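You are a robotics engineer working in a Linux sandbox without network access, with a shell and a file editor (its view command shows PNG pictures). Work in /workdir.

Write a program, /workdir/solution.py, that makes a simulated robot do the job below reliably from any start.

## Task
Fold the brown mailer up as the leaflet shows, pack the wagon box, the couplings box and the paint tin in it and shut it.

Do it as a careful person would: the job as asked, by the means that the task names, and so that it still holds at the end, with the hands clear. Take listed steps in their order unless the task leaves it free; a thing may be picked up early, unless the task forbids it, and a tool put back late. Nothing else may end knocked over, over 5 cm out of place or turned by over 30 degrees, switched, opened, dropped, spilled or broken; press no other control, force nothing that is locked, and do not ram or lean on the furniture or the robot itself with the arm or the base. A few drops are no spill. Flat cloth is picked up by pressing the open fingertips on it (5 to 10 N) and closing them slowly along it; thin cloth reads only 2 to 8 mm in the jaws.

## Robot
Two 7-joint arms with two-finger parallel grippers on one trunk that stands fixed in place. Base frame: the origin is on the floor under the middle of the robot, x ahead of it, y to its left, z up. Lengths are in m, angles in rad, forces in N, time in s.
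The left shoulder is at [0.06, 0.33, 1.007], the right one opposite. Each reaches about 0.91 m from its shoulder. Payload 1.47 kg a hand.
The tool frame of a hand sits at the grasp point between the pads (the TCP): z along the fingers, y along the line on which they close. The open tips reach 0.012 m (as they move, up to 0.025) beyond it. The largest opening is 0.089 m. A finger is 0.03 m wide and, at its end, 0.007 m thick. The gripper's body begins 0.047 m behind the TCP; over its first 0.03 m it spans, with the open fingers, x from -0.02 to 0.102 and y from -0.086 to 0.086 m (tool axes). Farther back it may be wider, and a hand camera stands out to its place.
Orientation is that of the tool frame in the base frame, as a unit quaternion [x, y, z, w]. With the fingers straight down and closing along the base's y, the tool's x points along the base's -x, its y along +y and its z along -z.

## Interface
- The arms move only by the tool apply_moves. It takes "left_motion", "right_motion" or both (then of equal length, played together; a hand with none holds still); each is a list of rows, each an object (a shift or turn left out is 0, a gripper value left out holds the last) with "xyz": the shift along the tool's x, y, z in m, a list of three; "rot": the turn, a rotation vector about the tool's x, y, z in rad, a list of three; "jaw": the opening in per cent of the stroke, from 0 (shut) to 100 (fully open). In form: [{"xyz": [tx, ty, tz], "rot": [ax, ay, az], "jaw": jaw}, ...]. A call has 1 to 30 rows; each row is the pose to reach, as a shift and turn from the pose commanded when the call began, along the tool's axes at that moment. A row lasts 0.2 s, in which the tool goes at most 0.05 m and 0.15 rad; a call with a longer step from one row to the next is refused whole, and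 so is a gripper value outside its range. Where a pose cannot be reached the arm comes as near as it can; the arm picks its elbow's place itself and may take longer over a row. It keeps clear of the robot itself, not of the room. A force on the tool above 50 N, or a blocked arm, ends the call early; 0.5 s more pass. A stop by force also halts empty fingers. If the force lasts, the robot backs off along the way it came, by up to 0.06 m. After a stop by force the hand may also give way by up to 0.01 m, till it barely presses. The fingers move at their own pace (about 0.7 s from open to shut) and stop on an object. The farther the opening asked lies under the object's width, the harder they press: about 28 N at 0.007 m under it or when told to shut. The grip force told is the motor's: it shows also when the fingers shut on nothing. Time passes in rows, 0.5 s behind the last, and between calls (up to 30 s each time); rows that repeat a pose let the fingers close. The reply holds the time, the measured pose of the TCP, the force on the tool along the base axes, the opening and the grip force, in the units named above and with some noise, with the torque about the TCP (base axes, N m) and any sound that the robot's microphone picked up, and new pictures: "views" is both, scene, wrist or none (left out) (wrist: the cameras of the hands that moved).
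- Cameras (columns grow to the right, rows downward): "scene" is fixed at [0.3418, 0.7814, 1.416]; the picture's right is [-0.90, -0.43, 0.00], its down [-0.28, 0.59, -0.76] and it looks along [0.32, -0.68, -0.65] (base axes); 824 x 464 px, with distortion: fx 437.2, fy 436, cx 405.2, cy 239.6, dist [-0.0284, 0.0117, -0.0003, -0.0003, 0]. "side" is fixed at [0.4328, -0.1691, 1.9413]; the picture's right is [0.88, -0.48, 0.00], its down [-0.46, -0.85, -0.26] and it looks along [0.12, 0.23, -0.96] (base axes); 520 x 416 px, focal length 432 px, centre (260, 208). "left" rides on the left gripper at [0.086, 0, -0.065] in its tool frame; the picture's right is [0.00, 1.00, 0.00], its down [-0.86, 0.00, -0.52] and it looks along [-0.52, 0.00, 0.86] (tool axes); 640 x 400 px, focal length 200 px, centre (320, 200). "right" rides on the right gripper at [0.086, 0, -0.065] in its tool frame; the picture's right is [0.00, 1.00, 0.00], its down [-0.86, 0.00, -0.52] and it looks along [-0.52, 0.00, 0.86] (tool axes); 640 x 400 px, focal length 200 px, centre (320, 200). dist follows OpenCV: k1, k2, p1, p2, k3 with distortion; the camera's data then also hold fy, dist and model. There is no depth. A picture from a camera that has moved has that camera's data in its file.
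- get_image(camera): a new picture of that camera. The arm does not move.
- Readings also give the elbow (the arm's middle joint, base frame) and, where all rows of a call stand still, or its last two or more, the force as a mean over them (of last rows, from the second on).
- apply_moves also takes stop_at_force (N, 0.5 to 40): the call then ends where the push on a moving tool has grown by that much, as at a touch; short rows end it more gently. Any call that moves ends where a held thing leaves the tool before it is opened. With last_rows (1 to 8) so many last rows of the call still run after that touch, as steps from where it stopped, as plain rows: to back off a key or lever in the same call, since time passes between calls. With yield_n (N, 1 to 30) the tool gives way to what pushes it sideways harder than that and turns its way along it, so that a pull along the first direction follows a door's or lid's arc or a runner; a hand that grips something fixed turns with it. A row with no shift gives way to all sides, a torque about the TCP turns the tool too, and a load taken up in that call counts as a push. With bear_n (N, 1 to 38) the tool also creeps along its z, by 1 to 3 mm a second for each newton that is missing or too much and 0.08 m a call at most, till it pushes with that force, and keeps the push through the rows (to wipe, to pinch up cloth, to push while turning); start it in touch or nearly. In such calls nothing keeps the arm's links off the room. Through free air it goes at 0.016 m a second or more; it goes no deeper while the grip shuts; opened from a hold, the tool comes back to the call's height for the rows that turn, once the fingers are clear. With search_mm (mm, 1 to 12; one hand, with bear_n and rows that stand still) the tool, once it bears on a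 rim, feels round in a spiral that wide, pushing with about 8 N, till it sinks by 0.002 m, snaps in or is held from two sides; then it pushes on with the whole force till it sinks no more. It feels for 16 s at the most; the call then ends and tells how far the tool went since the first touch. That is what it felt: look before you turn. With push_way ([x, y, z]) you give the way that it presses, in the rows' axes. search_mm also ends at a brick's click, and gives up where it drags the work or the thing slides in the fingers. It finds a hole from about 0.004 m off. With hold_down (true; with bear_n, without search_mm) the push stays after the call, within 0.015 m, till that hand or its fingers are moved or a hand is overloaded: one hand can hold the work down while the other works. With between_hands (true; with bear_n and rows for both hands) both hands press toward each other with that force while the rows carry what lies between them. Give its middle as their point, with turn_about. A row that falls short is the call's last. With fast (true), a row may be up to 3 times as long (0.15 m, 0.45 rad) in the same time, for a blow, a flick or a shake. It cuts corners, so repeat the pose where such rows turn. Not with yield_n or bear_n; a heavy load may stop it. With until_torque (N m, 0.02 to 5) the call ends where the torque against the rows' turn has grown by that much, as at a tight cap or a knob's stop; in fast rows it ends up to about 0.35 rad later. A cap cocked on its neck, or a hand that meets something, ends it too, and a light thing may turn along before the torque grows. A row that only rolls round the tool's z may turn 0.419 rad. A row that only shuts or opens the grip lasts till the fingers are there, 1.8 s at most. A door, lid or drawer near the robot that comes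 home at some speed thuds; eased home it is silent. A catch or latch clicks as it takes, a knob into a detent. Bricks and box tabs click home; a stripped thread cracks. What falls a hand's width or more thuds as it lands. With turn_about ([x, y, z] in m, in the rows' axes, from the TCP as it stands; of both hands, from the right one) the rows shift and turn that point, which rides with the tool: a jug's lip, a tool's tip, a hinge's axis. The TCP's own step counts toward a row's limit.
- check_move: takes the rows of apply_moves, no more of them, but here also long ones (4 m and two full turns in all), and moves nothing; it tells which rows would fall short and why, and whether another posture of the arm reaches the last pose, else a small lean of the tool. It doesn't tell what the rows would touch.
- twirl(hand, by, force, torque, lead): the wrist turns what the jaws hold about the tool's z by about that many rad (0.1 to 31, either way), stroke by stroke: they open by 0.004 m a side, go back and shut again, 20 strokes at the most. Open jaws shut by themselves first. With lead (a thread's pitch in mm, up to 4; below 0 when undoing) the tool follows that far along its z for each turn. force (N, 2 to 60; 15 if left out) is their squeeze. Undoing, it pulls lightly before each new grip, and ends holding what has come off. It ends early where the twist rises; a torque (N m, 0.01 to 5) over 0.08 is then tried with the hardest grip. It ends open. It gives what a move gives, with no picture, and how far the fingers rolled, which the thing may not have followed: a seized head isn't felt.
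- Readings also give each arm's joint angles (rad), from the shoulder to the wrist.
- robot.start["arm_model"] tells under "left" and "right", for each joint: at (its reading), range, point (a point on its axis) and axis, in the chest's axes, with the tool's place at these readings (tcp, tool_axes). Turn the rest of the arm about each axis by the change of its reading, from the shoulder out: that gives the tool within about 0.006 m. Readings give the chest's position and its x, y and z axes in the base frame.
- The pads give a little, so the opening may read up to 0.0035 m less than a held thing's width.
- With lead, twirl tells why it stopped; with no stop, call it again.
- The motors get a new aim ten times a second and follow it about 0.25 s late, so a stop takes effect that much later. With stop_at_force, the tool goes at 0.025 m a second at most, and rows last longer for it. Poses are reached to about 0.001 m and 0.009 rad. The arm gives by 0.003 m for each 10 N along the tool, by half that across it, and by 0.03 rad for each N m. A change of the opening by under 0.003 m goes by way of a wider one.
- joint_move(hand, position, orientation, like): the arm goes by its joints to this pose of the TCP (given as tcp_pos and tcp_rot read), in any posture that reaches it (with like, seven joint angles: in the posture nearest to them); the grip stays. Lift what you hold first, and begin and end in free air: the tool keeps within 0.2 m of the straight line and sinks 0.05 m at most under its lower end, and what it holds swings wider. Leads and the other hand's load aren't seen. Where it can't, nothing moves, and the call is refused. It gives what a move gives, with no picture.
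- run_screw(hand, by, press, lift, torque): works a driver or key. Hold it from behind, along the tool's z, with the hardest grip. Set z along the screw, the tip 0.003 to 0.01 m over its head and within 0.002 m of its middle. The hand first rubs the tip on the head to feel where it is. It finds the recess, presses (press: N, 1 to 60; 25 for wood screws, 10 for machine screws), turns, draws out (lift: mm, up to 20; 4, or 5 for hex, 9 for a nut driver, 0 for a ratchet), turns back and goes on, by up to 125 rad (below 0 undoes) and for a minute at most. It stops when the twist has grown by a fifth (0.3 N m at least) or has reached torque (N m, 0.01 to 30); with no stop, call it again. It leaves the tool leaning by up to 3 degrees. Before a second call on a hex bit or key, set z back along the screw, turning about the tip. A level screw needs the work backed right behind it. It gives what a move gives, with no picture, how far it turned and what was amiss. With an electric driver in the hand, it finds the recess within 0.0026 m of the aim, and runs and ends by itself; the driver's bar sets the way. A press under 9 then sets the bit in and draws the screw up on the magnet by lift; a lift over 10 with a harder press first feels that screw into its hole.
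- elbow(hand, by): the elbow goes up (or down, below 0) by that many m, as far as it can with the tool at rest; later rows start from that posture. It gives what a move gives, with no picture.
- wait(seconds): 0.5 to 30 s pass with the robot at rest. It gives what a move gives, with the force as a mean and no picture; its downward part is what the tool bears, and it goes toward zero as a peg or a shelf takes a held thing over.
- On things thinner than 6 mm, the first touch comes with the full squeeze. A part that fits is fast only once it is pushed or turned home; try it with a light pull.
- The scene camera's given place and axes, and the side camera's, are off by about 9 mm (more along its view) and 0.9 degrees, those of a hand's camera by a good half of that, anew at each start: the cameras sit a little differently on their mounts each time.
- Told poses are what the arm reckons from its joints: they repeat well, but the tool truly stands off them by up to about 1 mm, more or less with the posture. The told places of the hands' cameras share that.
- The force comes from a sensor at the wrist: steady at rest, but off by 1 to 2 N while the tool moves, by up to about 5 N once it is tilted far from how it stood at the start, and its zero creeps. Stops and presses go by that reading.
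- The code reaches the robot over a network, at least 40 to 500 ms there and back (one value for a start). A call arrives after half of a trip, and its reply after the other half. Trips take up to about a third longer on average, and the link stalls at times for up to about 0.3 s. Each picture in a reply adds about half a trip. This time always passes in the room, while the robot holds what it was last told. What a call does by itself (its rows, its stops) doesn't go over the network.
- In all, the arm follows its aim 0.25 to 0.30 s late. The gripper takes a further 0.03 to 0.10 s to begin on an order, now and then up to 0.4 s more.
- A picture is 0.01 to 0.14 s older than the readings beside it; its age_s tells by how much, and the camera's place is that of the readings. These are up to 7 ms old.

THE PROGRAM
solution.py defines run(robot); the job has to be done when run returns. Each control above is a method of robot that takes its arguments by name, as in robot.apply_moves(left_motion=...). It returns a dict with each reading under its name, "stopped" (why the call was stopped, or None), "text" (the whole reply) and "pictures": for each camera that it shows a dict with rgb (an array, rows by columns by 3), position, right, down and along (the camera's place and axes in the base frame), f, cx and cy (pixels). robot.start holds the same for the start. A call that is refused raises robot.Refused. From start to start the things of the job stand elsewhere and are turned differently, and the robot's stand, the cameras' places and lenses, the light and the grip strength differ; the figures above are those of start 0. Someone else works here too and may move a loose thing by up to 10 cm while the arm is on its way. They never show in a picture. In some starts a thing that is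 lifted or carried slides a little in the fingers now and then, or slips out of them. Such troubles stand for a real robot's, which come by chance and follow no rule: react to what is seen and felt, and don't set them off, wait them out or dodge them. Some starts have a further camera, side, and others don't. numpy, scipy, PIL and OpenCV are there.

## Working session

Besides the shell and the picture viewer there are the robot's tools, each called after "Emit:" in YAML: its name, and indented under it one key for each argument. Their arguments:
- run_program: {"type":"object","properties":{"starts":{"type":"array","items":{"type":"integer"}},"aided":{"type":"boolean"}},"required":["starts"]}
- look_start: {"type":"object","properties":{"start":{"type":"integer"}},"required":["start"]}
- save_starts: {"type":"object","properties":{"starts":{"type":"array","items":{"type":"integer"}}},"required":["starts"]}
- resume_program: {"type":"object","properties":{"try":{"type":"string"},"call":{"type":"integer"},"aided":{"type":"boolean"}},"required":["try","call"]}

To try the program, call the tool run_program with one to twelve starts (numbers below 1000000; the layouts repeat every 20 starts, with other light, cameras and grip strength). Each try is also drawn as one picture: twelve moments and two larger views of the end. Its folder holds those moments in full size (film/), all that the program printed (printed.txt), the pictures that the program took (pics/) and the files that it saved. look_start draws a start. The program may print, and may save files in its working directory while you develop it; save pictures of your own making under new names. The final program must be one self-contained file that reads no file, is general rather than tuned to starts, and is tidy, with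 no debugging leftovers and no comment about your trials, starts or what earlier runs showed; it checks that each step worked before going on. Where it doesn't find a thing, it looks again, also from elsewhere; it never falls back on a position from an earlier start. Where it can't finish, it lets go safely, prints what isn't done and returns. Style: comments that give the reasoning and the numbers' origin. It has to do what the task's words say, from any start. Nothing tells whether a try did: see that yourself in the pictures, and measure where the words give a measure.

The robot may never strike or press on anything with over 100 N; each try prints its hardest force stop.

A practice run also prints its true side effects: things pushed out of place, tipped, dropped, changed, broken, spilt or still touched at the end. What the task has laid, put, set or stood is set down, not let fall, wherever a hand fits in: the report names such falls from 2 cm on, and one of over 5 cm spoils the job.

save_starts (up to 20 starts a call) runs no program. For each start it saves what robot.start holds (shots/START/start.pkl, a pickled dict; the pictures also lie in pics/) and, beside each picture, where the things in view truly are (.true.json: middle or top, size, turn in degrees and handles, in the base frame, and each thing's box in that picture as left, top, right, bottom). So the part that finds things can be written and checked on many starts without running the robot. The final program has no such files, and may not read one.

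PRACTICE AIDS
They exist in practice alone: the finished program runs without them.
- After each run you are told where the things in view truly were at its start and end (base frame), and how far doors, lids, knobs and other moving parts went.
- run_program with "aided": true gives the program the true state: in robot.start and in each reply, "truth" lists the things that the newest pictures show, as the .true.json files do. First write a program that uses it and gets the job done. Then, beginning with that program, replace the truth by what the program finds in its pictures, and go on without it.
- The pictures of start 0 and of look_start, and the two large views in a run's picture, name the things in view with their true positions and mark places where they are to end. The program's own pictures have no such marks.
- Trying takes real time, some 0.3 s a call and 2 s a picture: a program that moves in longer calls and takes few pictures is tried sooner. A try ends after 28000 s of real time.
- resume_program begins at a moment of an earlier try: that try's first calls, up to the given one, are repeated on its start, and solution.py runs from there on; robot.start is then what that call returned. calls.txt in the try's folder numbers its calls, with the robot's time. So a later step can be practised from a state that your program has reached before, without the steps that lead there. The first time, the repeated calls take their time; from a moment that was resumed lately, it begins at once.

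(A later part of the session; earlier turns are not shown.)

```bash
cd /workdir && cat src/i_job.py && cat lv.py && ls runs/*061*73* | head; 
```

```text
# ---------------------------------------------------------------------------------------------
# The job: each step is followed by a look, and done again if the look doesn't bear it out.

TABLE = 740.0  # a desk's usual height: a first guess, which the pictures and a touch correct
LID_CHAIN = ("back", "lid", "tuck")
WALLS_AND_LID = LID_CHAIN + ("front",)
WINGS = ("left wing", "right wing")


def viewpoint(hand, camera, lean):
    """The hand's camera 360 mm from the mailer and `lean` degrees to its own side, where the folded
    walls stand out against the table. The mailer shows 12 degrees off the fingers' line, clear of them."""
    R = tool(camera, lean, SIDE[hand] * U)
    return Pose(np.array([0, 30, 60]) - R @ (360 * np.array([-sin(12), 0, cos(12)]) + [86, 0, -65]), R, 0)


def is_curled(state, hand):
    """Whether the side wall's far end is high enough for a finger to get under it."""
    return state[hand + " outer"] + state[hand + " top"] / 2 > 16


class Job:
    """The steps. The angles that they expect are where the creases rest after springing back."""

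    def __init__(self, robot):
        self.robot, self.rig = robot, Rig(robot)
        self.mounts = {hand: np.zeros(6) for hand in HANDS}
        self.state = flat_state(450, 180, TABLE, SQUARE)
        self.table_edge = None
        self.goods = {}
        self.work_place = None

    def view(self, hand):
        picture = self.robot.get_image(camera=hand)["pictures"][hand]; keep(self, hand)
        return View(hand, picture, self.state["z"], self.mounts[hand])

    def views(self, left, right):
        """A picture from each side of the mailer, with the cameras on these sides of the hands."""
        rig = self.rig
        x, y = np.clip((self.state["x"], self.state["y"]), (400, 100), (500, 250))  # where both arms reach
        rig.origin = np.array([x, y, self.state["z"]])
        rig.axes = rot(W, SQUARE)
        # From 30 degrees a far wall hides a lid that is ajar by up to 10 degrees; from 55, by 4.
        lean = 55 if self.state["lid"] > 120 else 30
        rig.ready(left=viewpoint("left", left, lean), right=viewpoint("right", right, lean))
        return [self.view(hand) for hand in HANDS]

    def adopt(self, state):
        self.state = state
        self.rig.origin, self.rig.axes = np.array([state["x"], state["y"], state["z"]]), rot(W, state["yaw"]); report(self)

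    def look_for_blank(self, sides=((V, V),)):
        """Find the flat blank wherever it lies, from more places until it shows."""
        views = []
        for x, y in ((self.state["x"], self.state["y"]), (500, 250), (400, 100)):
            self.state.update(x=x, y=y)
            for left, right in sides:
                views += self.views(left, right)
            state, score = find_blank(views, self.state["z"])
            state, share = refine(views, state, PLACE); log('blank', score, share)
            if score > 0.6:  # of 2 for card all over the shape and none round it
                self.adopt(state)
                return views
            sides = ((V, -V), (-V, V))
        raise Trouble("the flat mailer is not to be seen")

    def calibrate(self, views, free):
        """The blank's known outline shows how the hands' cameras really sit on their mounts."""
        for _ in range(2):
            self.state, share = refine(views, self.state, free, self.mounts)
        self.adopt(self.state); log('calibrated', share, self.mounts)

    def look(self, free=WALLS_AND_LID, sides=(V, V), *outcomes):
        """Find the mailer again. Each outcome gives the creases that a step may have changed. The right
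        state fits over 0.7 of the outline; the rest is hidden by the fingers or seen against other card."""
        def fit(views, span):
            guesses = [dict(self.state, **outcome) for outcome in outcomes] + [self.state]
            return fit_mailer(views, guesses, free, span)

        other_sides = -sides[0], -sides[1]
        views = self.views(*sides)
        state, share = fit(views, 36); log('share', round(share, 2), DEBUG['fits'])
        if share < 0.7:  # someone may have moved it by 100
            views += self.views(*other_sides)
            state, share = fit(views, 120); log('share', round(share, 2), DEBUG['fits'])
        if share < 0.6:  # it may lie at the pictures' margins: look where most card shows
            self.state = scan(views, self.state, x=(300, 30), y=(300, 30))
            views = self.views(*sides) + self.views(*other_sides)
            state, share = fit(views, 120); log('share', round(share, 2), DEBUG['fits'])
        if 0.3 < share < 0.7:  # other creases may have moved
            state, share = fit_mailer(views, [state], list(PANELS)[1:], fold=60); log('share', round(share, 2), DEBUG['fits'])
        if share < 0.5:
            raise Trouble("the mailer is not to be seen")
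        self.adopt(state)

    def venture(self, act):
        """A move that breaks off may still have done its work: let go, and leave it to the next look."""
        try:
            act()
        except Trouble as trouble:
            print("Broke off:", trouble); broke(trouble)
            self.rig.retreat()

    def attempt(self, act, done, *looking):
        """Act and look until `done`."""
        for _ in range(4):
            self.venture(act)
            self.look(*looking)
            if done(self.state):
                return
        raise Trouble("four attempts failed")

    def sight(self, view, thing):
        """Note where the thing stands, if the view shows it."""
        found = find_thing(view, thing, self.state["z"] + BOARD)
        if found and is_in_tray(self.rig.axes.T @ (found[0] - self.rig.origin)):
            found = find_thing(view, thing, self.state["z"] + CARD)
        log(thing.name, found and (self.rig.axes.T @ (found[0] - self.rig.origin), round(found[1])))
        if found:
            self.goods[thing] = found
        return bool(found)

    def look_for_goods(self, things, tray=False):
        """Look into the tray, if asked, and over the table, from more places until these things have shown."""
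        rig, missing = self.rig, list(things)
        poses = [tip_at((u, v, 170), tool(-U), 60) for u, v in ((30, -10), (70, -25)) if tray]
        poses += [rig.from_base(tip_at((x, y, self.state["z"] + 300), tool(V), 60))
                  for x, y in ((520, -160), (400, -230), (600, -60), (600, -300), (380, -30))]
        for pose in poses:
            rig.ready(right=pose)
            view = self.view("right")
            missing = [thing for thing in missing if not self.sight(view, thing)]
            if not missing:
                return
        raise Trouble("the %s is not to be seen" % missing[0].name)

    def in_work_frame(self, thing):
        return self.rig.axes.T @ (self.goods[thing][0] - self.rig.origin)

    def clear_of(self, things, x, y, room, depth=140):
        """`y`, or farther left if things stand less than `room` to the right of a mailer at `x` and
        less than `depth` behind it."""
        places = [self.goods[thing][0] for thing in things if not is_in_tray(self.in_work_frame(thing))]
        return max([y] + [place[1] + room for place in places if place[0] < x + depth])

    def is_at(self, x, y, distance, turn):
        state = self.state
        return np.hypot(state["x"] - x, state["y"] - y) < distance and abs(wrap(state["yaw"] - SQUARE)) < turn

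    def bring_to_work_place(self):
        """The folding moves need the mailer where both arms reach all round it, and its base on the table."""
        for _ in range(3):
            if self.is_at(*self.work_place, 30, 9) and self.state["x"] > self.table_edge + 48:
                return
            drag(self.rig, self.state, *self.work_place)
            self.state.update(x=self.work_place[0], y=self.work_place[1], yaw=SQUARE)
            self.look()

    def lay_out(self):
        """Find everything, slide the blank square, and fit the cameras' mounts on it from six sides."""
        rig = self.rig
        start = [View(name, picture, TABLE) for name, picture in self.robot.start["pictures"].items()]
        self.state = find_blank(start, TABLE)[0]
        views = self.look_for_blank(((V, -V), (-V, V)))
        self.calibrate(views, PLACE + ("z",))
        self.table_edge = find_table_edge(views, self.state)
        self.look_for_goods(PACKING)
        # The leaflet stands behind the blank, so the blank goes no more than 20 mm farther back than
        # it lies; at 440 the left hand just reaches behind it. The right hand needs the blank's 221
        # and 90 to 100 more beside it.
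        x = min(np.vstack(outlines(self.state))[:, 0].max() + 20 - 283, max(440, self.table_edge + 18))
        y = self.clear_of(PACKING, x, np.interp(x, (340, 440, 450), (160, 220, 255)), 310); log('edge', self.table_edge, 'flat at', x, y)
        for _ in range(14):
            if self.is_at(x, y, 30, 10) and self.table_edge + 6 < self.state["x"] < x + 12:
                break
            self.venture(lambda: slide_blank(rig, x, y, self.table_edge + 15))
            self.look_for_blank()
        self.state["z"] = feel_table(rig)
        self.adopt(self.state)
        views = [self.view(hand) for hand in HANDS]
        rig.ready(**{hand: tip_at((SIDE[hand] * 130, 30, 170), tool(SIDE[hand] * U)) for hand in HANDS})
        views += [self.view(hand) for hand in HANDS]
        views += self.look_for_blank(((-V, V), (V, -V)))
        self.calibrate(views, PLACE)
        x = max(440, self.table_edge + 65)
        self.work_place = x, self.clear_of(PACKING, x, 220, 320); log('work at', self.work_place)

    def raise_back_wall(self):
        self.attempt(lambda: back_wall(self.rig), lambda state: state["back"] > 55,
                     LID_CHAIN, (V, V), dict(back=68, lid=79, tuck=80))

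    def raise_front_wall(self):
        def act():
            self.bring_to_work_place()
            front_wall(self.rig)

        self.attempt(act, lambda state: state["front"] > 55, WALLS_AND_LID, (V, -V), dict(front=70))

    def fold_ears(self, hand):
        rig, holder = self.rig, OTHER[hand]
        ears = (hand + " back ear", hand + " front ear")

        def act():
            self.bring_to_work_place()
            ready(rig, **{hand: V, holder: SIDE[holder] * U})
            # While its own side's ears still stand out, the holder has room to keep farther off.
            hold_base(rig, holder, *((45, 20) if hand == "right" else ()))
            for name, end in zip(ears, (1, -1)):
                if self.state[name] < 60:
                    ear(rig, hand, end, self.state[PANELS[name].parent])
            leave(rig, hand, 10)
            leave(rig, holder, 100)

        self.attempt(act, lambda state: min(state[name] for name in ears) > 60, WALLS_AND_LID + ears,
                     (-V, V) if hand == "left" else (V, V), dict.fromkeys(ears, 80), {ears[0]: 80}, {ears[1]: 80})

    def curl_left_side(self):
        """Once the front and back walls stand upright, the ears' lower edges would pin a flat side wall down."""
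        rig, chain = self.rig, ("left outer", "left top")

        def act():
            self.bring_to_work_place()
            ready(rig, left=V, right=U)
            hold_base(rig, "right")
            curl_side(rig, "left")
            leave(rig, "left", 10)
            leave(rig, "right", 100)

        self.attempt(act, lambda state: is_curled(state, "left"),
                     WALLS_AND_LID + chain, (-V, V), dict.fromkeys(chain, 20))

    def bend_lid_back(self):
        def act():
            self.bring_to_work_place()
            lid_back(self.rig, self.state)

        self.attempt(act, lambda state: state["lid"] < state["back"] - 12,
                     WALLS_AND_LID, (V, -V), dict(lid=42, tuck=60))

    def lock_side(self, hand):
        rig, holder = self.rig, OTHER[hand]
        outer, top, inner = (hand + part for part in (" outer", " top", " inner"))
        locked = {outer: 90, top: 81, inner: 99, hand + " front ear": 90, hand + " back ear": 90,
                  "back": 84, "front": 84, "lid": 61, "tuck": 78}
        clicks, tries = rig.clicks, []

        def act():
            self.bring_to_work_place()
            ready(rig, **{hand: -SIDE[hand] * V, holder: SIDE[holder] * U})
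            hold_base(rig, holder)
            if not is_curled(self.state, hand):
                curl_side(rig, hand)
            side_wall(rig, hand, self.state[inner] > 30); log('clicks', rig.clicks - clicks)
            tries.append(rig.clicks - clicks)

        # Both tabs click home. Should the microphone miss that, a wall pressed home three times that stays up will do.
        self.attempt(act, lambda state: state[outer] > 82 and (rig.clicks >= clicks + 2 or len(tries) > 2),
                     WALLS_AND_LID + (outer,), (-V, V), locked, {outer: 52, top: 46, inner: 65})

    def is_packed(self, thing, distance=10, turn=12):
        """Whether the thing stands near enough to its place to leave room for the others."""
        off = np.linalg.norm(self.in_work_frame(thing)[:2] - PACKING[thing][0])
        return off < distance and (thing is TIN or abs(wrap(self.goods[thing][1] - self.state["yaw"], 180)) < turn)

    def make_room(self, things):
        """Keep the lid's wing, out to 134, a hand's 115 from these things, as far as the tray stays in reach."""
        x, y = self.work_place
        self.work_place = x, min(self.clear_of(things, x, y, 250, 185), np.interp(x, (430, 510), (215, 150)))
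        self.bring_to_work_place()

    def fetch(self, thing):
        """Look again from just over the thing, in case it has been moved, and pack it."""
        rig = self.rig

        def grip():
            others = [place for other, (place, _) in self.goods.items() if other is not thing]
            return grip_on(rig, thing, *self.goods[thing], others)

        for _ in range(4):
            if not is_in_tray(self.in_work_frame(thing)):
                self.make_room([thing])
            pick, before = grip()[0], self.goods[thing][0]
            rig.ready(right=shifted(pick, 110 * W))
            rig.go(right=shifted(pick._replace(w=min(pick.w + 28, OPEN)), 110 * W))
            if not self.sight(self.view("right"), thing):
                self.look_for_goods([thing], tray=True)
            if np.linalg.norm(self.goods[thing][0] - before) < 20:
                break
        pack(rig, thing, *grip())

    def pack_goods(self):
        # Nearer the right arm, which has to reach across the box; shutting will push that 30 toward the edge.
        self.work_place = max(430, self.table_edge + 75), 130
        self.make_room(PACKING)
        for count, thing in enumerate(PACKING, 1):
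            for tries in range(7):
                # A thing that has slipped into the tray and can't be set right may stay if it lies inside.
                if self.is_packed(thing) or tries > 3 and self.is_packed(thing, 40, 90):
                    break
                self.venture(lambda: self.fetch(thing))
                self.look(LID_CHAIN, (-V, V))
                self.look_for_goods(list(PACKING)[:count], tray=True)
            else:
                raise Trouble("the %s could not be put in" % thing.name)
        if not all(is_in_tray(self.in_work_frame(thing)) for thing in PACKING):
            raise Trouble("not all of the goods are in the tray")

    def crease_lid_flaps(self):
        self.attempt(lambda: crease_flaps(self.rig, self.state["lid"], self.state["tuck"]),
                     lambda state: min(state[name] for name in WINGS) > 30 and state["tuck"] - state["lid"] > 30,
                     LID_CHAIN + WINGS, (V, -V), dict(dict.fromkeys(WINGS, 55), lid=85, tuck=136))

    def put_wings_in(self):
        self.attempt(lambda: wings_in(self.rig, self.state["lid"]),
                     lambda state: state["lid"] > 120 and min(state[name] for name in WINGS) > 75,
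                     LID_CHAIN + WINGS, (-V, V), dict(dict.fromkeys(WINGS, 88), lid=138, tuck=185))

    def shut_lid(self):
        """With the tuck outside the lid springs back to 155 or less; with it inside, friction holds it past 165."""
        presses = []

        def act():
            if self.state["lid"] < 162:
                tuck_in(self.rig)
            else:
                ready(self.rig, left=-U)
            press_lid(self.rig)
            presses.append(self.state["lid"])

        # The pictures give the lid to some 5 degrees, so one that has been pressed twice may read that much less.
        self.attempt(act, lambda state: state["lid"] > (167 if presses and presses[-1] >= 162 else 172),
                     LID_CHAIN, (-V, V), dict(lid=180, tuck=267))


def run(robot):
    job = Job(robot)
    steps = [("lay the blank out", job.lay_out),
             ("raise the back wall", job.raise_back_wall),
             ("raise the front wall", job.raise_front_wall),
             ("fold the right ears in", lambda: job.fold_ears("right")),
             ("fold the left ears in", lambda: job.fold_ears("left")),
             ("curl the left side wall", job.curl_left_side),
             ("bend the lid back", job.bend_lid_back),
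             ("lock the right side wall", lambda: job.lock_side("right")),
             ("lock the left side wall", lambda: job.lock_side("left")),
             ("pack the goods", job.pack_goods),
             ("crease the lid's flaps", job.crease_lid_flaps),
             ("put the wings in", job.put_wings_in),
             ("shut the lid", job.shut_lid)]
    steps = begin(job, steps)
    for i, (name, step) in enumerate(steps):
        try:
            mark(job, name)
            step()
        except (Trouble, robot.Refused) as trouble:
            broke(trouble)
            job.rig.retreat()
            print("Stopped: %s. Not done: %s." % (trouble, "; ".join(name for name, _ in steps[i:])))
            return
    print("The mailer is folded, packed and shut.")
import sys,glob; from lk import *
ims=[]
for a in sys.argv[2:]:
    s,n=a.split(':'); d=load(glob.glob(f'runs/{sys.argv[1]}_start{s}/view_{int(n):03d}*')[0]); ims.append(list(d['pictures'].values())[0]['rgb'][:,:,::-1])
c=3 if len(ims)>4 or len(ims)==3 else 2
while len(ims)%c: ims.append(ims[0]*0)
cv2.imwrite('pics/t.png',np.vstack([np.hstack(ims[i:i+c]) for i in range(0,len(ims),c)]))
calls.txt
film
film.png
job_bend_the_lid_back.pkl
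job_curl_the_left_side_wall.pkl
job_fold_the_left_ears_in.pkl
job_fold_the_right_ears_in.pkl
job_lay_the_blank_out.pkl
job_lock_the_left_side_wall.pkl
job_lock_the_right_side_wall.pkl
```

```bash
cd /workdir && cat src/b_rig.py && W=220 ./lh 061 73 "right ears" "lock the left" | cut -c1-230 | head -120
```

```text
# How far the arm gives, in mm for each N, away from its shoulder, across that and upward.
# The joints' give adds to the wrist's, and couples the first and the last.
COMPLIANCE = np.array([[0.6, 0, 0.24], [0, 0.7, 0], [0.24, 0, 0.49]])

SHOULDER = {"left": np.array([60, 330, 1007]), "right": np.array([60, -330, 1007])}
SIDE = {"left": -1, "right": 1}
OTHER = {"left": "right", "right": "left"}


class Rig:
    """Moves the two hands. Poses are in mm in the work frame, which is set on the mailer."""

    def __init__(self, robot):
        self.robot = robot
        self.reading = robot.start
        self.origin, self.axes = np.zeros(3), np.eye(3)
        self.told = {hand: self.sensed_in_base(hand) for hand in HANDS}  # rows count from the last aim
        self.pressing = set()  # the hands that hold the mailer
        self.problem = None  # why the last move stopped
        self.clicks = 0

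    def to_base(self, pose):
        return Pose(self.origin + self.axes @ pose.p, self.axes @ pose.R, pose.w)

    def from_base(self, pose):
        return Pose(self.axes.T @ (pose.p - self.origin), self.axes.T @ pose.R, pose.w)

    def sensed_in_base(self, hand):
        return Pose(np.array(self.reading[hand + "_tcp_pos"]) * 1000,
                    Rotation.from_quat(self.reading[hand + "_tcp_rot"]).as_matrix(),
                    float(np.clip(self.reading[hand + "_gripper_width"] * 1000, 0, OPEN)))

    def sensed(self, hand):
        return self.from_base(self.sensed_in_base(hand))

    def aim(self, hand):
        return self.from_base(self.told[hand])

    def shoulder(self, hand):
        return self.axes.T @ (SHOULDER[hand] - self.origin)

    def force(self, hand):
        return self.axes.T @ np.array(self.reading[hand + "_force"])

    def settle(self, *hands):
        """Count further moves from where the hands are; right only while they bear on nothing."""
        for hand in hands:
            self.told[hand] = self.sensed_in_base(hand)._replace(w=self.told[hand].w)

    def play(self, rows, options):
        """One call of apply_moves. Gives the reason if it was stopped."""
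        motions = {}
        for hand in rows[0]:
            p, R, _ = self.aim(hand)
            motions[hand + "_motion"] = [
                {"xyz": list(R.T @ (row[hand].p - p) / 1000),
                 "rot": list(Rotation.from_matrix(R.T @ row[hand].R).as_rotvec()),
                 "jaw": float(np.clip(row[hand].w / OPEN * 100, 0, 100))} for row in rows]
        self.reading = self.robot.apply_moves(**motions, **options)
        heard(self.reading)
        self.clicks += self.reading["text"].count("click")
        self.told.update({hand: self.to_base(pose) for hand, pose in rows[-1].items()})
        return self.reading["stopped"]

    def move(self, left=None, right=None, step=45.0, carrying=False, **options):
        """Take the hands through their poses in step with each other, `step` mm and at most 8 degrees
        a row (the limits are 50 mm and 8.6 degrees). False if the robot stopped; when `carrying`,
        any stop counts."""
        ways = {hand: [way] if isinstance(way, Pose) else list(way)
                for hand, way in zip(HANDS, (left, right)) if way is not None}
        for hand in self.pressing:  # without rows an arm would ease off
            ways.setdefault(hand, [self.aim(hand)])
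        last = {hand: self.aim(hand) for hand in ways}
        rows, stops = [], []
        for i in range(max(len(way) for way in ways.values())):
            goal = {hand: way[min(i, len(way) - 1)] for hand, way in ways.items()}
            count = max(max(np.linalg.norm(goal[h].p - last[h].p) / step, angle_between(last[h], goal[h]) / 8)
                        for h in ways)
            count = max(1, int(np.ceil(count - 1e-6)))
            rows += [{h: between(last[h], goal[h], k / count) for h in ways} for k in range(1, count + 1)]
            last = goal
        while rows:
            part, rows = rows[:30], rows[30:]  # a call takes 30 rows
            stop = self.play(part, options)
            if stop:
                self.settle(*ways)
                self.problem = stop
                # Card that slides out from between the fingers is reported like a dropped load, and
                # a finger that skids on card can jolt the force sensor. Neither is an obstacle,
                # unless the robot stops at the same place again.
                row = re.search(r"row (\d+)", stop)
                if carrying or not row or not re.search("left the tool|passed its limit", stop):
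                    return False
                to_go = len(part + rows) - int(row.group(1))
                log('RESUME', stop[:70], to_go)
                if len(stops) == 3 or "passed its limit" in stop and stops and stops[-1] - to_go < 2:
                    return False
                stops.append(to_go)
                # The robot may have backed off along its way: go on from the nearest row.
                nearest = np.argmin([sum(np.linalg.norm(played[h].p - self.aim(h).p) for h in ways)
                                     for played in part[:int(row.group(1))]])
                rest = part[nearest:] + rows
                rows = [{h: between(self.aim(h), rest[0][h], 0.5)._replace(w=rest[0][h].w) for h in ways}] + rest
                continue
            for hand in ways:
                # By COMPLIANCE a holder's 27 N bend the arm up to 21 mm, and a folding hand's 14 N up to 12.
                if np.linalg.norm(self.sensed(hand).p - self.aim(hand).p) > (26 if hand in self.pressing else 15):
                    self.settle(*ways)
                    self.problem = "the %s hand fell short" % hand
                    log('SHORT', hand, self.sensed(hand).p, 'for', part[-1][hand].p, self.reading[hand + '_joint angles'], self.force('left'), self.force('right'))
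                    return False
        return True

    def go(self, left=None, right=None, **options):
        """A move that must not be stopped."""
        if not self.move(left, right, **options):
            raise Trouble(self.problem)

    def ready(self, **poses):
        """Through free air to poses with the fingers about down, in the arms' plain posture: elbow
        up, wrist straight. Left to itself an arm drifts into postures with a joint at its end."""
        self.settle(*poses)
        near = {}
        for hand, pose in poses.items():
            joints = self.reading[hand + "_joint angles"]
            off = np.abs(joints - self.plain_posture(hand, pose))
            # Plain rows will do if the rolling joints are within 0.6 rad of it, the last one within 2.
            if max(off[0], off[2], off[4], off[6] / 3.4) < 0.6 and joints[5] > 0.2:
                near[hand] = pose._replace(w=self.aim(hand).w)
            else:
                self.by_joints(hand, pose)
        if near and not self.move(**near):
            for hand, pose in near.items():
                self.by_joints(hand, pose)
        self.settle(*poses)

    def plain_posture(self, hand, pose):
        """Joint angles with the arm in one upright plane: the first joint aims it, the last turns the hand."""
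        p, R, _ = self.to_base(pose)
        out = heading(p - SHOULDER[hand])
        first, last = SIDE[hand] * np.radians([out, -wrap(heading(R[:, 0]) - out)])
        return np.array([first, 0, 0, 2, 0, 1.2, last])

    def by_joints(self, hand, pose):
        p, R, _ = self.to_base(pose)
        try:
            self.reading = self.robot.joint_move(hand=hand, position=list(p / 1000),
                                                 orientation=list(Rotation.from_matrix(R).as_quat()),
                                                 like=list(self.plain_posture(hand, pose)))
        except self.robot.Refused as refusal:
            raise Trouble(refusal)
        self.settle(hand)
        if self.reading["stopped"]:
            raise Trouble(self.reading["stopped"])

    def give(self, hand, point, force):
        """How far beyond `point` the hand must aim to push there with `force`."""
        ahead = unit((point - self.shoulder(hand)) * [1, 1, 0])
        basis = np.stack([ahead, np.cross(W, ahead), W], 1)
        return basis @ COMPLIANCE @ basis.T @ force

    def press(self, hand, touch, force):
        """Hold the card with the finger tips, which meet it at the pose `touch`."""
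        self.go(**{hand: shifted(touch, 6 * W)})
        self.settle(hand)
        zero = self.force(hand)
        self.pressing.add(hand)
        # Straight down at first, or the tips would skid before they bite.
        full = self.give(hand, touch.p, force)
        self.go(**{hand: [shifted(touch, full * [0.2, 0.2, 0.4]), shifted(touch, full)]}, step=7)
        for _ in range(2):
            missing = force + self.force(hand) - zero
            if np.linalg.norm(missing) < 3.5:  # about what the sensor is good for
                break
            self.go(**{hand: shifted(self.aim(hand), np.clip(self.give(hand, touch.p, missing), -5, 5))})

    def unpress(self, hand, then=()):
        self.pressing.discard(hand)
        self.go(**{hand: [shifted(self.sensed(hand), 12 * W), *then]})

    def retreat(self):
        """Let go of whatever the hands hold or press, and take them up out of the way, a holder last."""
        order = sorted(HANDS, key=lambda hand: hand in self.pressing)
        self.pressing.clear()
        for hand in order:
            self.settle(hand)
            pose = self.sensed(hand)
            if pose.w > self.aim(hand).w + 1.5:  # something is between the fingers
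                pose = pose._replace(w=min(pose.w + 25, OPEN))
            # The open lid stands 220 high.
            self.move(**{hand: [pose, pose, backed(pose, 70 if pose.p[2] < 230 else 0)]})
            self.settle(hand)
            # Toward the shoulder too, in case the arm is at the end of its reach.
            inward = self.shoulder(hand) - self.aim(hand).p
            inward = unit(inward * [1, 1, 0]) * np.interp(np.hypot(*inward[:2]), (450, 650), (0, 80))
            self.move(**{hand: shifted(self.aim(hand), inward + max(260 - self.aim(hand).p[2], 0) * W)})
            self.settle(hand)
```

```bash
cd /workdir && cat lh ls_ ; ls runs/061_start73/ ; grep -n "" runs/061_start73/printed.txt | sed -n 1,5p; W=200 ./lh 061 73 "fold the right" "lock the left" | head -90
```

```text
#!/bin/bash
# lh run start from to : short log
./lg $1 start$2 | sed -n "/STEP ${3:-}/,/STEP ${4:-zzz}/p" | sed -E 's/[lr][bf]e=(89|90) //g; s/[lr]ow=(89|90) //g' | cut -c1-${W:-190}
#!/usr/bin/env python3
# ls_ run : per start, looks per step and troubles
import sys,glob,re
for d in sorted(glob.glob(f'/workdir/runs/{sys.argv[1]}_*'),key=lambda d:int(d.split('start')[1])):
    out=[]; step=None
    for l in open(d+'/log.txt'):
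        if l.startswith('STEP'): step=[''.join(w[0] for w in l.split(' call')[0].split()[1:] if w!='the'),0,'']; out.append(step)
        elif l.startswith('LOOK') and step: step[1]+=1
        elif l.startswith('TROUBLE'): step[2]+='T'+('f' if 'limit' in l else 's' if 'short' in l else 'd' if 'left the' in l else '')
        elif l.startswith('RESUME') and 'limit' in l: step[2]+='!'
    print(d.split('_')[1],*[f'{a}{n if n!=1 else ""}{c}' for a,n,c in out if n!=1 or c],'->',out[-1][0])
calls.txt
film
film.png
job_bend_the_lid_back.pkl
job_curl_the_left_side_wall.pkl
job_fold_the_left_ears_in.pkl
job_fold_the_right_ears_in.pkl
job_lay_the_blank_out.pkl
job_lock_the_left_side_wall.pkl
job_lock_the_right_side_wall.pkl
job_raise_the_back_wall.pkl
job_raise_the_front_wall.pkl
log.txt
pics
printed.txt
solution.py
view_000_left.pkl
view_001_right.pkl
view_002_left.pkl
view_003_right.pkl
view_004_right.pkl
view_005_left.pkl
view_006_right.pkl
view_007_left.pkl
view_008_right.pkl
view_009_left.pkl
view_010_right.pkl
view_011_left.pkl
view_012_right.pkl
view_013_left.pkl
view_014_right.pkl
view_015_left.pkl
view_016_right.pkl
view_017_left.pkl
view_018_right.pkl
view_019_left.pkl
view_020_right.pkl
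view_021_left.pkl
view_022_right.pkl
view_023_left.pkl
view_024_right.pkl
view_025_left.pkl
view_026_right.pkl
view_027_left.pkl
view_028_right.pkl
view_029_left.pkl
view_030_right.pkl
view_031_left.pkl
view_032_right.pkl
view_033_left.pkl
view_034_right.pkl
view_035_left.pkl
view_036_right.pkl
view_037_left.pkl
view_038_right.pkl
1:Broke off: stopped in row 5 (left hand): the force on the tool passed its limit at 58 N (the readings are from after the stop); the commanded pose is now the measured one
2:Stopped: four attempts failed. Not done: lock the left side wall; pack the goods; crease the lid's flaps; put the wings in; shut the lid.
STEP fold the right ears in call=81 t=150
ear t=171 L e[-1 5 9] F[0 -1 19] w0 | bw=65 fw=68 rbe=145 M[0 2 2] 0 0
off t=173 L e[-1 5 9] F[0 -1 19] w0 | bw=64 fw=68 rbe=78 M[0 2 2] 0 0
ear t=180 L e[-1 5 9] F[0 -1 19] w0 | bw=64 fw=62 rbe=78 rfe=151 M[0 2 2] 0 0
off t=182 L e[-1 5 9] F[0 -1 18] w0 | bw=64 fw=62 l=11 rfe=81 M[0 2 2] 0 0
share 0.98 [10881, 10777, 10853, 10749]
LOOK v23 t=192 (435,252,739.2,-90) err[-0.9 0.3 -0.2] front=62 back=64 lid=76 tuck=76 rfe=83 rbe=84
STEP fold the left ears in call=99 t=192
ear t=211 R e[-5 5 16] F[-1 1 18] w0 | bw=65 fw=62 lbe=147 rbe=78 rfe=81 M[0 1 2] 0 0
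off t=213 R e[-5 5 16] F[-1 1 18] w0 | bw=65 fw=62 lbe=79 l=11 rbe=78 rfe=81 M[0 1 2] 0 0
ear t=220 R e[-5 5 16] F[-1 1 18] w0 | bw=65 fw=63 lbe=79 lfe=150 rbe=78 rfe=81 M[0 1 2] 0 0
off t=222 R e[-5 5 16] F[-2 1 18] w0 | bw=65 fw=63 lbe=79 lfe=81 l=11 rbe=78 rfe=81 M[0 1 2] 0 0
share 0.96 [12514, 12438, 12444, 12373]
LOOK v25 t=235 (435,251,739.2,-90) err[-0.5 0.2 0] front=64 back=65 lid=76 tuck=77 lfe=82 lbe=80 rfe=83 rbe=84
STEP curl the left side wall call=117 t=235
pushed t=254 L e[-7 0 3] F[-10 0 5] w89 R e[-5 3 16] F[0 0 19] w0 | bw=65 fw=63 lbe=79 lfe=81 rbe=78 rfe=81 M[0 1 2] 0 0
curl t=260 L e[-1 -1 -1] F[-2 1 1] w89 R e[-4 4 16] F[2 -1 19] w0 | bw=65 fw=63 lbe=79 lfe=81 liw=15 low=45 lwt=47 rbe=78 rfe=81 M[1 1 2] 0 0
off t=261 R e[-4 4 16] F[3 -1 20] w0 | bw=65 fw=63 lfe=81 liw=4 low=18 lwt=21 l=11 rbe=78 rfe=81 M[1 1 2] 0 0
share 0.97 [12492, 12473]
LOOK v27 t=275 (434,249,739.2,-90) err[-0.7 -0.1 -0.1] front=64 back=65 lid=76 tuck=77 lfe=82 lbe=80 lo=17 lt=25 rfe=83 rbe=84
STEP bend the lid back call=135 t=275
at ear t=285 | bw=65 fw=63 lbe=79 l=11 rbe=78 rfe=81 M[0 1 2] 0 0
grip t=286 | bw=65 fw=63 lbe=79 l=11 rfe=81 M[-1 3 3] -1 0
2.9
pulled t=289 R e[-1 1 2] F[0 1 3] w3 | bw=90 fw=63 lbe=79 l=11 rbe=87 rfe=81 M[-2 7 3] -3 0
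before t=291 R e[-1 0 2] F[0 1 4] w3 | bw=90 fw=63 l=11 rbe=87 rfe=81 M[-2 6 3] -3 0
lid back t=295 L e[1 1 1] F[3 -3 2] w3 R e[-1 1 2] F[-3 4 3] w3 | bw=90 fw=63 l=-52 rfe=81 tf=41 M[0 3 2] -1 0
off t=297 R e[-1 0 2] F[-1 1 4] w3 | bw=90 fw=63 l=-24 rfe=81 tf=17 M[0 2 3] -1 0
released t=306 | lbe=79 lfe=81 liw=4 low=14 lwt=21 rfe=81 M[-2 6 2] -2 0
share 0.87 [15404, 14994]
LOOK v29 t=309 (438,252,739.2,-93) err[-1.7 0.3 -0.3] front=62 back=65 lid=40 tuck=63 lfe=82 lbe=80 lo=17 lt=25 rfe=83 rbe=84
STEP lock the right side wall call=151 t=309
pushed t=322 L e[0 6 10] F[0 1 19] w0 R e[6 1 2] F[13 -2 11] w89 | bw=64 fw=63 lbe=79 lfe=81 low=14 lwt=21 rbe=78 rfe=81 M[0 2 2] 1 0
curl t=328 L e[-1 6 10] F[-1 1 20] w0 R e[0 -1 0] F[1 1 1] w89 | bw=64 fw=63 lbe=79 lfe=81 low=14 lwt=21 rbe=78 rfe=81 riw=16 row=48 rwt=42 M[-1 1 2] 1 0
off t=330 L e[-1 6 10] F[-1 0 20] w0 | bw=64 fw=63 lbe=79 lfe=81 low=14 lwt=21 rbe=78 rfe=81 riw=6 row=19 rwt=18 M[-1 1 2] 1 0
on ears t=333 L e[0 2 4] F[-1 0 7] w89 | bw=62 fw=66 lbe=77 lfe=80 liw=4 low=14 lwt=21 riw=6 row=19 rwt=18 M[0 1 2] 1 0
raise t=338 L e[0 2 3] F[-1 1 6] w89 R e[0 0 0] F[0 1 1] w20 | lbe=77 lfe=80 liw=4 low=14 lwt=21 rbe=78 rfe=81 riw=14 row=56 rwt=38 M[0 1 2] 1 0
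upright t=339 L e[0 1 3] F[0 1 6] w82 R e[0 0 0] F[0 1 1] w20 | lbe=78 lfe=79 liw=4 low=14 lwt=21 rbe=78 rfe=81 riw=14 row=56 rwt=38 M[0 1 2] 1 0
upright t=345 L e[0 2 3] F[-1 0 6] w71 R e[0 0 0] F[0 1 1] w20 | lbe=77 lfe=79 liw=4 low=14 lwt=21 rbe=81 rfe=82 riw=14 row=56 rwt=38 M[0 1 2] 1 0
upright t=351 L e[0 2 3] F[-1 0 6] w62 R e[0 0 0] F[0 1 1] w20 | lbe=76 lfe=79 liw=4 low=14 lwt=21 rfe=85 riw=14 row=56 rwt=38 M[0 1 2] 1 0
up t=353 L e[0 1 3] F[-1 0 6] w62 R e[-1 0 1] F[-1 1 3] w60 | lbe=77 lfe=79 liw=4 low=14 lwt=21 riw=15 rwt=44 M[-1 0 2] 0 0
mid t=355 L e[0 1 3] F[-1 0 6] w61 R e[-1 0 1] F[0 0 3] w49 | lbe=76 lfe=79 liw=4 low=14 lwt=21 riw=25 rwt=99 M[-1 0 2] 0 0
low t=357 L e[0 1 3] F[0 0 6] w61 R e[-3 0 3] F[-2 0 6] w20 | lbe=74 lfe=77 liw=4 low=15 lwt=20 riw=88 rwt=80 M[0 1 2] 1 0
pinch t=358 L e[0 1 3] F[0 1 5] w61 R e[-1 0 1] F[-3 1 2] w9 | lbe=72 lfe=76 liw=4 low=15 lwt=20 riw=109 rwt=72 M[-1 0 2] 1 0
9.2 22.7
eased 9.2 4.6
HEARD ['heard: click, click']
stroked t=361 L e[0 1 3] F[0 0 6] w61 R e[-3 1 5] F[-4 2 7] w10 | lbe=70 lfe=75 liw=4 low=15 lwt=20 riw=100 rwt=81 M[0 1 2] 0 0 | heard: click, click
unheld t=364 R e[-2 0 2] F[-1 1 6] w9 | bw=87 fw=88 lbe=70 lfe=74 l=-23 riw=99 rwt=81 M[2 0 2] 0 0
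open t=365 | bw=87 fw=88 lbe=70 lfe=74 l=-23 riw=98 rwt=81 M[2 0 2] 0 0
seat t=372 R e[-7 3 18] F[-1 2 20] w0 | bw=87 fw=88 lfe=74 l=-23 riw=89 rwt=92 tf=17 M[1 0 3] 0 0
away t=375 | lbe=70 lfe=74 liw=4 low=14 lwt=20 riw=88 rwt=91 M[4 -1 2] 0 0
clicks 2
share 0.86 [9591, 9577, 8287]
LOOK v31 t=382 (435,249,739.2,-93) err[-1.9 0.7 -0.3] front=90 back=86 lid=64 tuck=81 lfe=82 lbe=80 lo=17 lt=25 ro=88 rt=81 ri=99
STEP lock the left side wall call=186 t=382
```

```bash
cd /workdir && for s in 74 69 60 61 64 66 71 72 75 77 79; do echo == $s; W=200 ./lh 061 $s "lock the left" "pack" | grep -E "^(raise|up|mid|low|pinch) " ; done; W=200 ./lh 060 53 "lock the left" "pack" | head -20
```

```text
== 74
raise t=474 L e[-1 0 0] F[-1 0 1] w20 R e[-5 4 15] F[-1 1 18] w0 | bw=85 fw=87 lbe=83 liw=13 low=52 lwt=44 riw=88 rwt=91 M[-1 -1 1] 0 0
up t=477 L e[-1 -1 0] F[0 0 2] w61 R e[-5 3 15] F[-1 1 18] w0 | fw=87 liw=13 lwt=47 riw=88 rwt=91 M[-1 -1 1] 0 0
mid t=480 L e[-1 -1 0] F[1 1 2] w51 R e[-5 3 15] F[-1 1 18] w0 | fw=87 liw=33 lwt=94 riw=88 rwt=91 M[-1 -1 1] 0 0
low t=482 L e[1 2 0] F[2 -1 10] w17 R e[-5 4 15] F[-1 1 18] w0 | fw=87 liw=99 lwt=73 riw=88 rwt=91 M[0 0 1] -1 0
pinch t=484 L e[-1 -1 -1] F[3 3 -5] w10 R e[-5 2 15] F[0 -2 21] w0 | fw=87 liw=111 lwt=70 riw=88 rwt=91 M[-1 -2 2] 1 0
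== 69
raise t=657 L e[0 -1 1] F[-1 0 2] w20 R e[-4 5 17] F[0 0 17] w0 | bw=83 fw=83 lfe=82 liw=14 low=54 lwt=43 riw=99 rwt=80 M[0 -1 1] 0 0
up t=659 L e[0 -2 1] F[-3 -2 1] w60 R e[-4 5 17] F[0 0 18] w0 | bw=83 liw=15 lwt=45 riw=99 rwt=80 M[0 -1 1] 0 0
mid t=662 L e[0 -1 3] F[-3 -1 5] w48 R e[-4 5 17] F[0 0 17] w0 | bw=83 lbe=92 lfe=92 liw=44 lwt=83 riw=99 rwt=80 M[0 -1 1] 0 0
low t=664 L e[1 -1 4] F[-1 -3 10] w15 R e[-4 5 17] F[0 1 17] w0 | bw=83 liw=102 lwt=72 riw=99 rwt=80 M[0 -1 1] 0 0
pinch t=665 L e[0 -1 2] F[-3 0 5] w9 R e[-4 4 17] F[0 0 17] w0 | bw=83 liw=111 lwt=70 riw=99 rwt=80 M[0 -1 1] 0 0
== 60
raise t=427 L e[-1 -1 0] F[-3 1 0] w20 R e[-4 4 15] F[0 0 18] w0 | bw=85 fw=87 lfe=84 liw=13 low=50 lwt=48 riw=88 rwt=92 M[1 3 2] 0 0
up t=430 L e[0 -1 -1] F[-2 1 1] w60 R e[-4 4 15] F[0 0 18] w0 | fw=87 liw=12 lwt=49 riw=88 rwt=92 M[1 3 2] 0 0
mid t=433 L e[0 -1 -1] F[2 0 1] w49 R e[-4 4 15] F[0 0 18] w0 | fw=87 liw=34 lwt=96 riw=88 rwt=92 M[1 3 2] 0 0
low t=435 L e[4 0 2] F[0 -1 14] w20 R e[-5 4 15] F[-1 1 18] w0 | fw=87 liw=89 lwt=80 riw=88 rwt=92 M[0 3 2] 0 0
pinch t=436 L e[1 0 -1] F[3 3 0] w9 R e[-5 4 15] F[0 0 18] w0 | fw=87 liw=109 lwt=71 riw=88 rwt=92 M[0 3 2] 0 0
== 61
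raise t=385 L e[-1 -1 1] F[-2 0 2] w20 R e[-5 4 16] F[0 -1 17] w0 | bw=84 fw=85 lfe=82 liw=14 low=50 lwt=47 riw=91 rwt=88 M[0 3 1] 0 0
up t=387 L e[0 -1 1] F[-1 0 2] w60 R e[-5 3 16] F[0 -1 17] w0 | fw=85 liw=12 lwt=47 riw=91 rwt=88 M[0 3 1] 0 0
mid t=390 L e[0 -1 1] F[0 0 2] w46 R e[-5 3 16] F[0 -1 17] w0 | fw=85 liw=39 lwt=91 riw=91 rwt=88 M[0 3 1] 0 0
low t=392 L e[3 -1 3] F[2 -3 11] w18 R e[-5 4 16] F[0 -1 16] w0 | fw=85 liw=94 lwt=76 riw=91 rwt=88 M[0 3 1] 0 0
pinch t=393 L e[0 -1 1] F[1 2 2] w10 R e[-5 4 16] F[0 -1 17] w0 | fw=85 liw=109 lwt=71 riw=91 rwt=88 M[0 3 1] 0 0
== 64
raise t=405 L e[0 -2 0] F[-1 0 1] w20 R e[-5 4 16] F[1 1 19] w0 | bw=87 fw=86 lfe=83 liw=14 low=52 lwt=44 riw=86 rwt=94 M[0 3 1] 0 0
up t=408 L e[1 -2 0] F[-1 0 2] w60 R e[-5 4 16] F[1 1 19] w0 | fw=86 liw=13 lwt=46 riw=86 rwt=94 M[0 3 1] 0 0
mid t=410 L e[1 -2 0] F[0 -1 2] w48 R e[-5 4 16] F[0 1 19] w0 | fw=86 liw=29 lwt=98 riw=86 rwt=94 M[0 2 1] 0 0
low t=412 L e[7 -1 3] F[7 -9 24] w26 R e[-5 4 16] F[0 1 18] w0 | fw=86 liw=66 lwt=96 riw=86 rwt=94 M[0 3 1] 0 0
pinch t=414 L e[6 0 1] F[6 -5 17] w23 R e[-6 4 16] F[-1 1 18] w0 | fw=86 liw=78 lwt=87 riw=86 rwt=94 M[0 3 1] 0 0
== 66
raise t=443 L e[0 0 0] F[-1 1 1] w20 R e[-5 4 16] F[1 0 18] w0 | bw=85 fw=85 lfe=85 liw=9 low=64 lwt=28 riw=91 rwt=88 M[-1 1 2] 0 0
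up t=446 L e[0 1 0] F[0 1 3] w60 R e[-5 4 16] F[1 0 18] w0 | bw=85 liw=14 lwt=47 riw=91 rwt=88 M[-1 1 2] 0 0
mid t=448 L e[0 0 -1] F[-1 2 1] w49 R e[-5 4 16] F[1 0 19] w0 | bw=85 liw=34 lwt=94 riw=91 rwt=88 M[-1 1 2] 0 0
low t=454 R e[-5 4 16] F[2 1 20] w0 | bw=85 liw=103 lwt=76 riw=91 rwt=88 M[-1 1 2] 0 0
pinch t=455 L e[-1 -1 -1] F[-2 2 1] w9 R e[-5 4 16] F[3 0 21] w0 | bw=85 liw=103 lwt=77 riw=91 rwt=88 M[-1 1 3] 0 0
== 71
raise t=438 R e[-5 3 15] F[0 -1 19] w0 | bw=84 fw=87 lfe=85 liw=13 low=52 lwt=44 riw=91 rwt=88 M[-1 3 1] 0 0
up t=440 L e[0 0 1] F[1 0 2] w60 R e[-5 3 15] F[0 -2 19] w0 | fw=87 liw=13 lwt=47 riw=91 rwt=88 M[-1 3 1] 0 0
mid t=443 L e[0 -1 0] F[2 -3 1] w48 R e[-5 3 15] F[0 -1 19] w0 | fw=87 liw=38 lwt=91 riw=91 rwt=88 M[-1 3 1] 0 0
low t=445 L e[4 1 5] F[3 -14 28] w22 R e[-5 3 15] F[-1 0 17] w0 | fw=87 liw=82 lwt=84 riw=91 rwt=88 M[-1 3 1] 0 0
pinch t=446 L e[0 1 3] F[-2 2 3] w9 R e[-5 3 15] F[0 -1 19] w0 | fw=87 liw=108 lwt=72 riw=91 rwt=88 M[-1 3 1] 0 0
== 72
raise t=402 R e[-6 3 16] F[1 0 18] w0 | bw=85 fw=86 lbe=83 liw=12 low=54 lwt=42 riw=86 rwt=94 M[1 0 1] 0 0
up t=404 L e[0 0 0] F[-1 0 2] w60 R e[-6 3 16] F[1 0 18] w0 | fw=86 liw=13 lwt=46 riw=86 rwt=94 M[1 0 1] 0 0
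mid t=406 L e[0 1 1] F[0 0 2] w48 R e[-6 3 16] F[1 0 18] w0 | fw=86 liw=31 lwt=96 riw=86 rwt=94 M[1 0 1] 0 0
low t=408 L e[3 1 2] F[1 -5 17] w19 R e[-6 3 16] F[0 0 18] w0 | fw=86 liw=92 lwt=77 riw=86 rwt=93 M[1 0 1] 0 0
pinch t=410 L e[0 1 0] F[0 2 -1] w9 R e[-6 3 16] F[1 0 19] w0 | fw=86 liw=109 lwt=71 riw=86 rwt=93 M[1 -1 1] 0 0
== 75
raise t=412 L e[-1 0 0] F[-1 1 2] w20 R e[-5 3 14] F[0 -1 17] w0 | bw=84 fw=83 lfe=81 liw=14 low=51 lwt=45 riw=96 rwt=83 M[1 1 1] 0 0
up t=414 L e[0 0 0] F[-1 0 2] w60 R e[-5 3 14] F[0 -1 17] w0 | fw=83 liw=13 lwt=46 riw=96 rwt=83 M[1 1 1] 0 0
mid t=417 L e[0 0 0] F[1 1 1] w48 R e[-5 3 14] F[0 -1 17] w0 | fw=84 liw=43 lwt=86 riw=96 rwt=83 M[1 1 1] 0 0
low t=419 L e[3 2 2] F[1 -2 10] w17 R e[-5 3 14] F[0 0 16] w0 | fw=84 liw=98 lwt=74 riw=96 rwt=83 M[1 1 1] 0 0
pinch t=420 L e[1 0 -1] F[0 2 0] w9 R e[-5 3 14] F[0 -1 17] w0 | fw=84 liw=108 lwt=72 riw=96 rwt=83 M[1 0 1] 0 0
== 77
raise t=462 L e[-1 0 1] F[2 -2 0] w20 R e[-5 3 14] F[0 1 17] w0 | bw=85 fw=86 lbe=83 liw=13 low=52 lwt=45 riw=90 rwt=90 M[0 0 1] 0 0
up t=464 L e[0 -1 1] F[3 -1 1] w60 R e[-5 3 14] F[0 0 17] w0 | bw=85 liw=13 lwt=47 riw=90 rwt=90 M[0 0 1] 0 0
mid t=466 L e[0 0 1] F[0 -1 2] w48 R e[-5 3 14] F[0 0 17] w0 | bw=85 liw=32 lwt=95 riw=90 rwt=90 M[0 0 1] 0 0
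low t=469 L e[5 0 5] F[1 -13 33] w24 R e[-5 3 14] F[-1 2 16] w0 | bw=85 liw=74 lwt=90 riw=90 rwt=90 M[0 0 1] 0 0
pinch t=470 L e[4 1 4] F[0 -9 20] w19 R e[-5 3 14] F[-1 1 16] w0 | bw=85 liw=90 lwt=79 riw=90 rwt=90 M[0 0 1] 0 0
== 79
raise t=415 L e[0 0 1] F[-2 -1 2] w20 R e[-5 3 14] F[1 -1 19] w0 | bw=84 fw=86 lbe=85 liw=9 low=66 lwt=25 riw=89 rwt=90 M[0 1 1] 0 0
up t=417 L e[0 1 1] F[-2 -2 4] w61 R e[-5 3 14] F[1 -1 19] w0 | fw=86 liw=14 lwt=46 riw=89 rwt=90 M[0 1 1] 0 0
mid t=420 L e[0 1 0] F[0 -3 3] w49 R e[-5 3 14] F[1 -1 19] w0 | fw=86 liw=37 lwt=91 riw=89 rwt=90 M[0 1 1] 0 0
low t=422 L e[4 3 7] F[3 -12 29] w22 R e[-5 3 14] F[0 0 18] w0 | fw=86 liw=79 lwt=86 riw=89 rwt=90 M[0 1 1] 0 0
pinch t=424 L e[-1 3 4] F[0 -2 10] w9 R e[-5 3 14] F[1 0 19] w0 | fw=86 liw=110 lwt=70 riw=89 rwt=90 M[0 1 1] 0 0
STEP lock the left side wall call=187 t=439
raise t=463 R e[-5 4 16] F[0 -1 18] w0 | bw=86 fw=87 liw=14 low=52 lwt=45 riw=91 rwt=88 M[0 1 1] 1 0
up t=465 R e[-5 4 16] F[0 -1 18] w0 | fw=87 liw=13 lwt=46 riw=91 rwt=88 M[0 1 1] 1 0
mid t=468 L e[0 1 2] F[0 0 2] w50 R e[-5 4 16] F[0 0 18] w0 | fw=87 liw=26 lwt=99 riw=91 rwt=88 M[0 1 1] 1 0
low t=470 L e[4 2 6] F[-2 -8 20] w23 R e[-5 4 16] F[1 0 18] w0 | fw=87 liw=76 lwt=89 riw=91 rwt=88 M[0 2 1] 0 0
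pinch t=472 L e[5 2 4] F[1 -5 14] w20 R e[-5 4 16] F[0 0 18] w0 | fw=87 liw=85 lwt=82 riw=91 rwt=88 M[0 2 1] 0 0
20.400000000000002 23.6
eased 9.5 14.8
HEARD ['heard: click, click']
stroked t=476 L e[1 5 10] F[-1 -4 22] w10 R e[-4 4 16] F[2 0 18] w0 | fw=87 liw=100 lwt=81 riw=91 rwt=88 M[1 2 1] 1 0 | heard: click, click
open t=478 R e[-4 4 16] F[2 -1 19] w0 | fw=87 liw=98 lwt=81 riw=91 rwt=88 M[1 2 1] 1 0
seat t=484 L e[0 6 13] F[1 0 21] w0 R e[-4 4 16] F[2 0 18] w0 | bw=86 fw=87 liw=90 lwt=91 riw=91 rwt=88 M[1 2 1] 1 0
away t=487 R e[-4 4 16] F[2 -1 19] w0 | bw=86 fw=87 liw=88 l=-23 riw=91 rwt=88 M[1 2 1] 1 0
clicks 2
share 0.9 [8209, 8143, 7800]
LOOK v33 t=499 (439,248,740.0,-91) err[-0.1 0.3 -0.3] front=87 back=87 lid=63 tuck=80 lo=89 lt=81 li=99 ro=88 rt=81 ri=99
STEP pack the goods call=213 t=499
```

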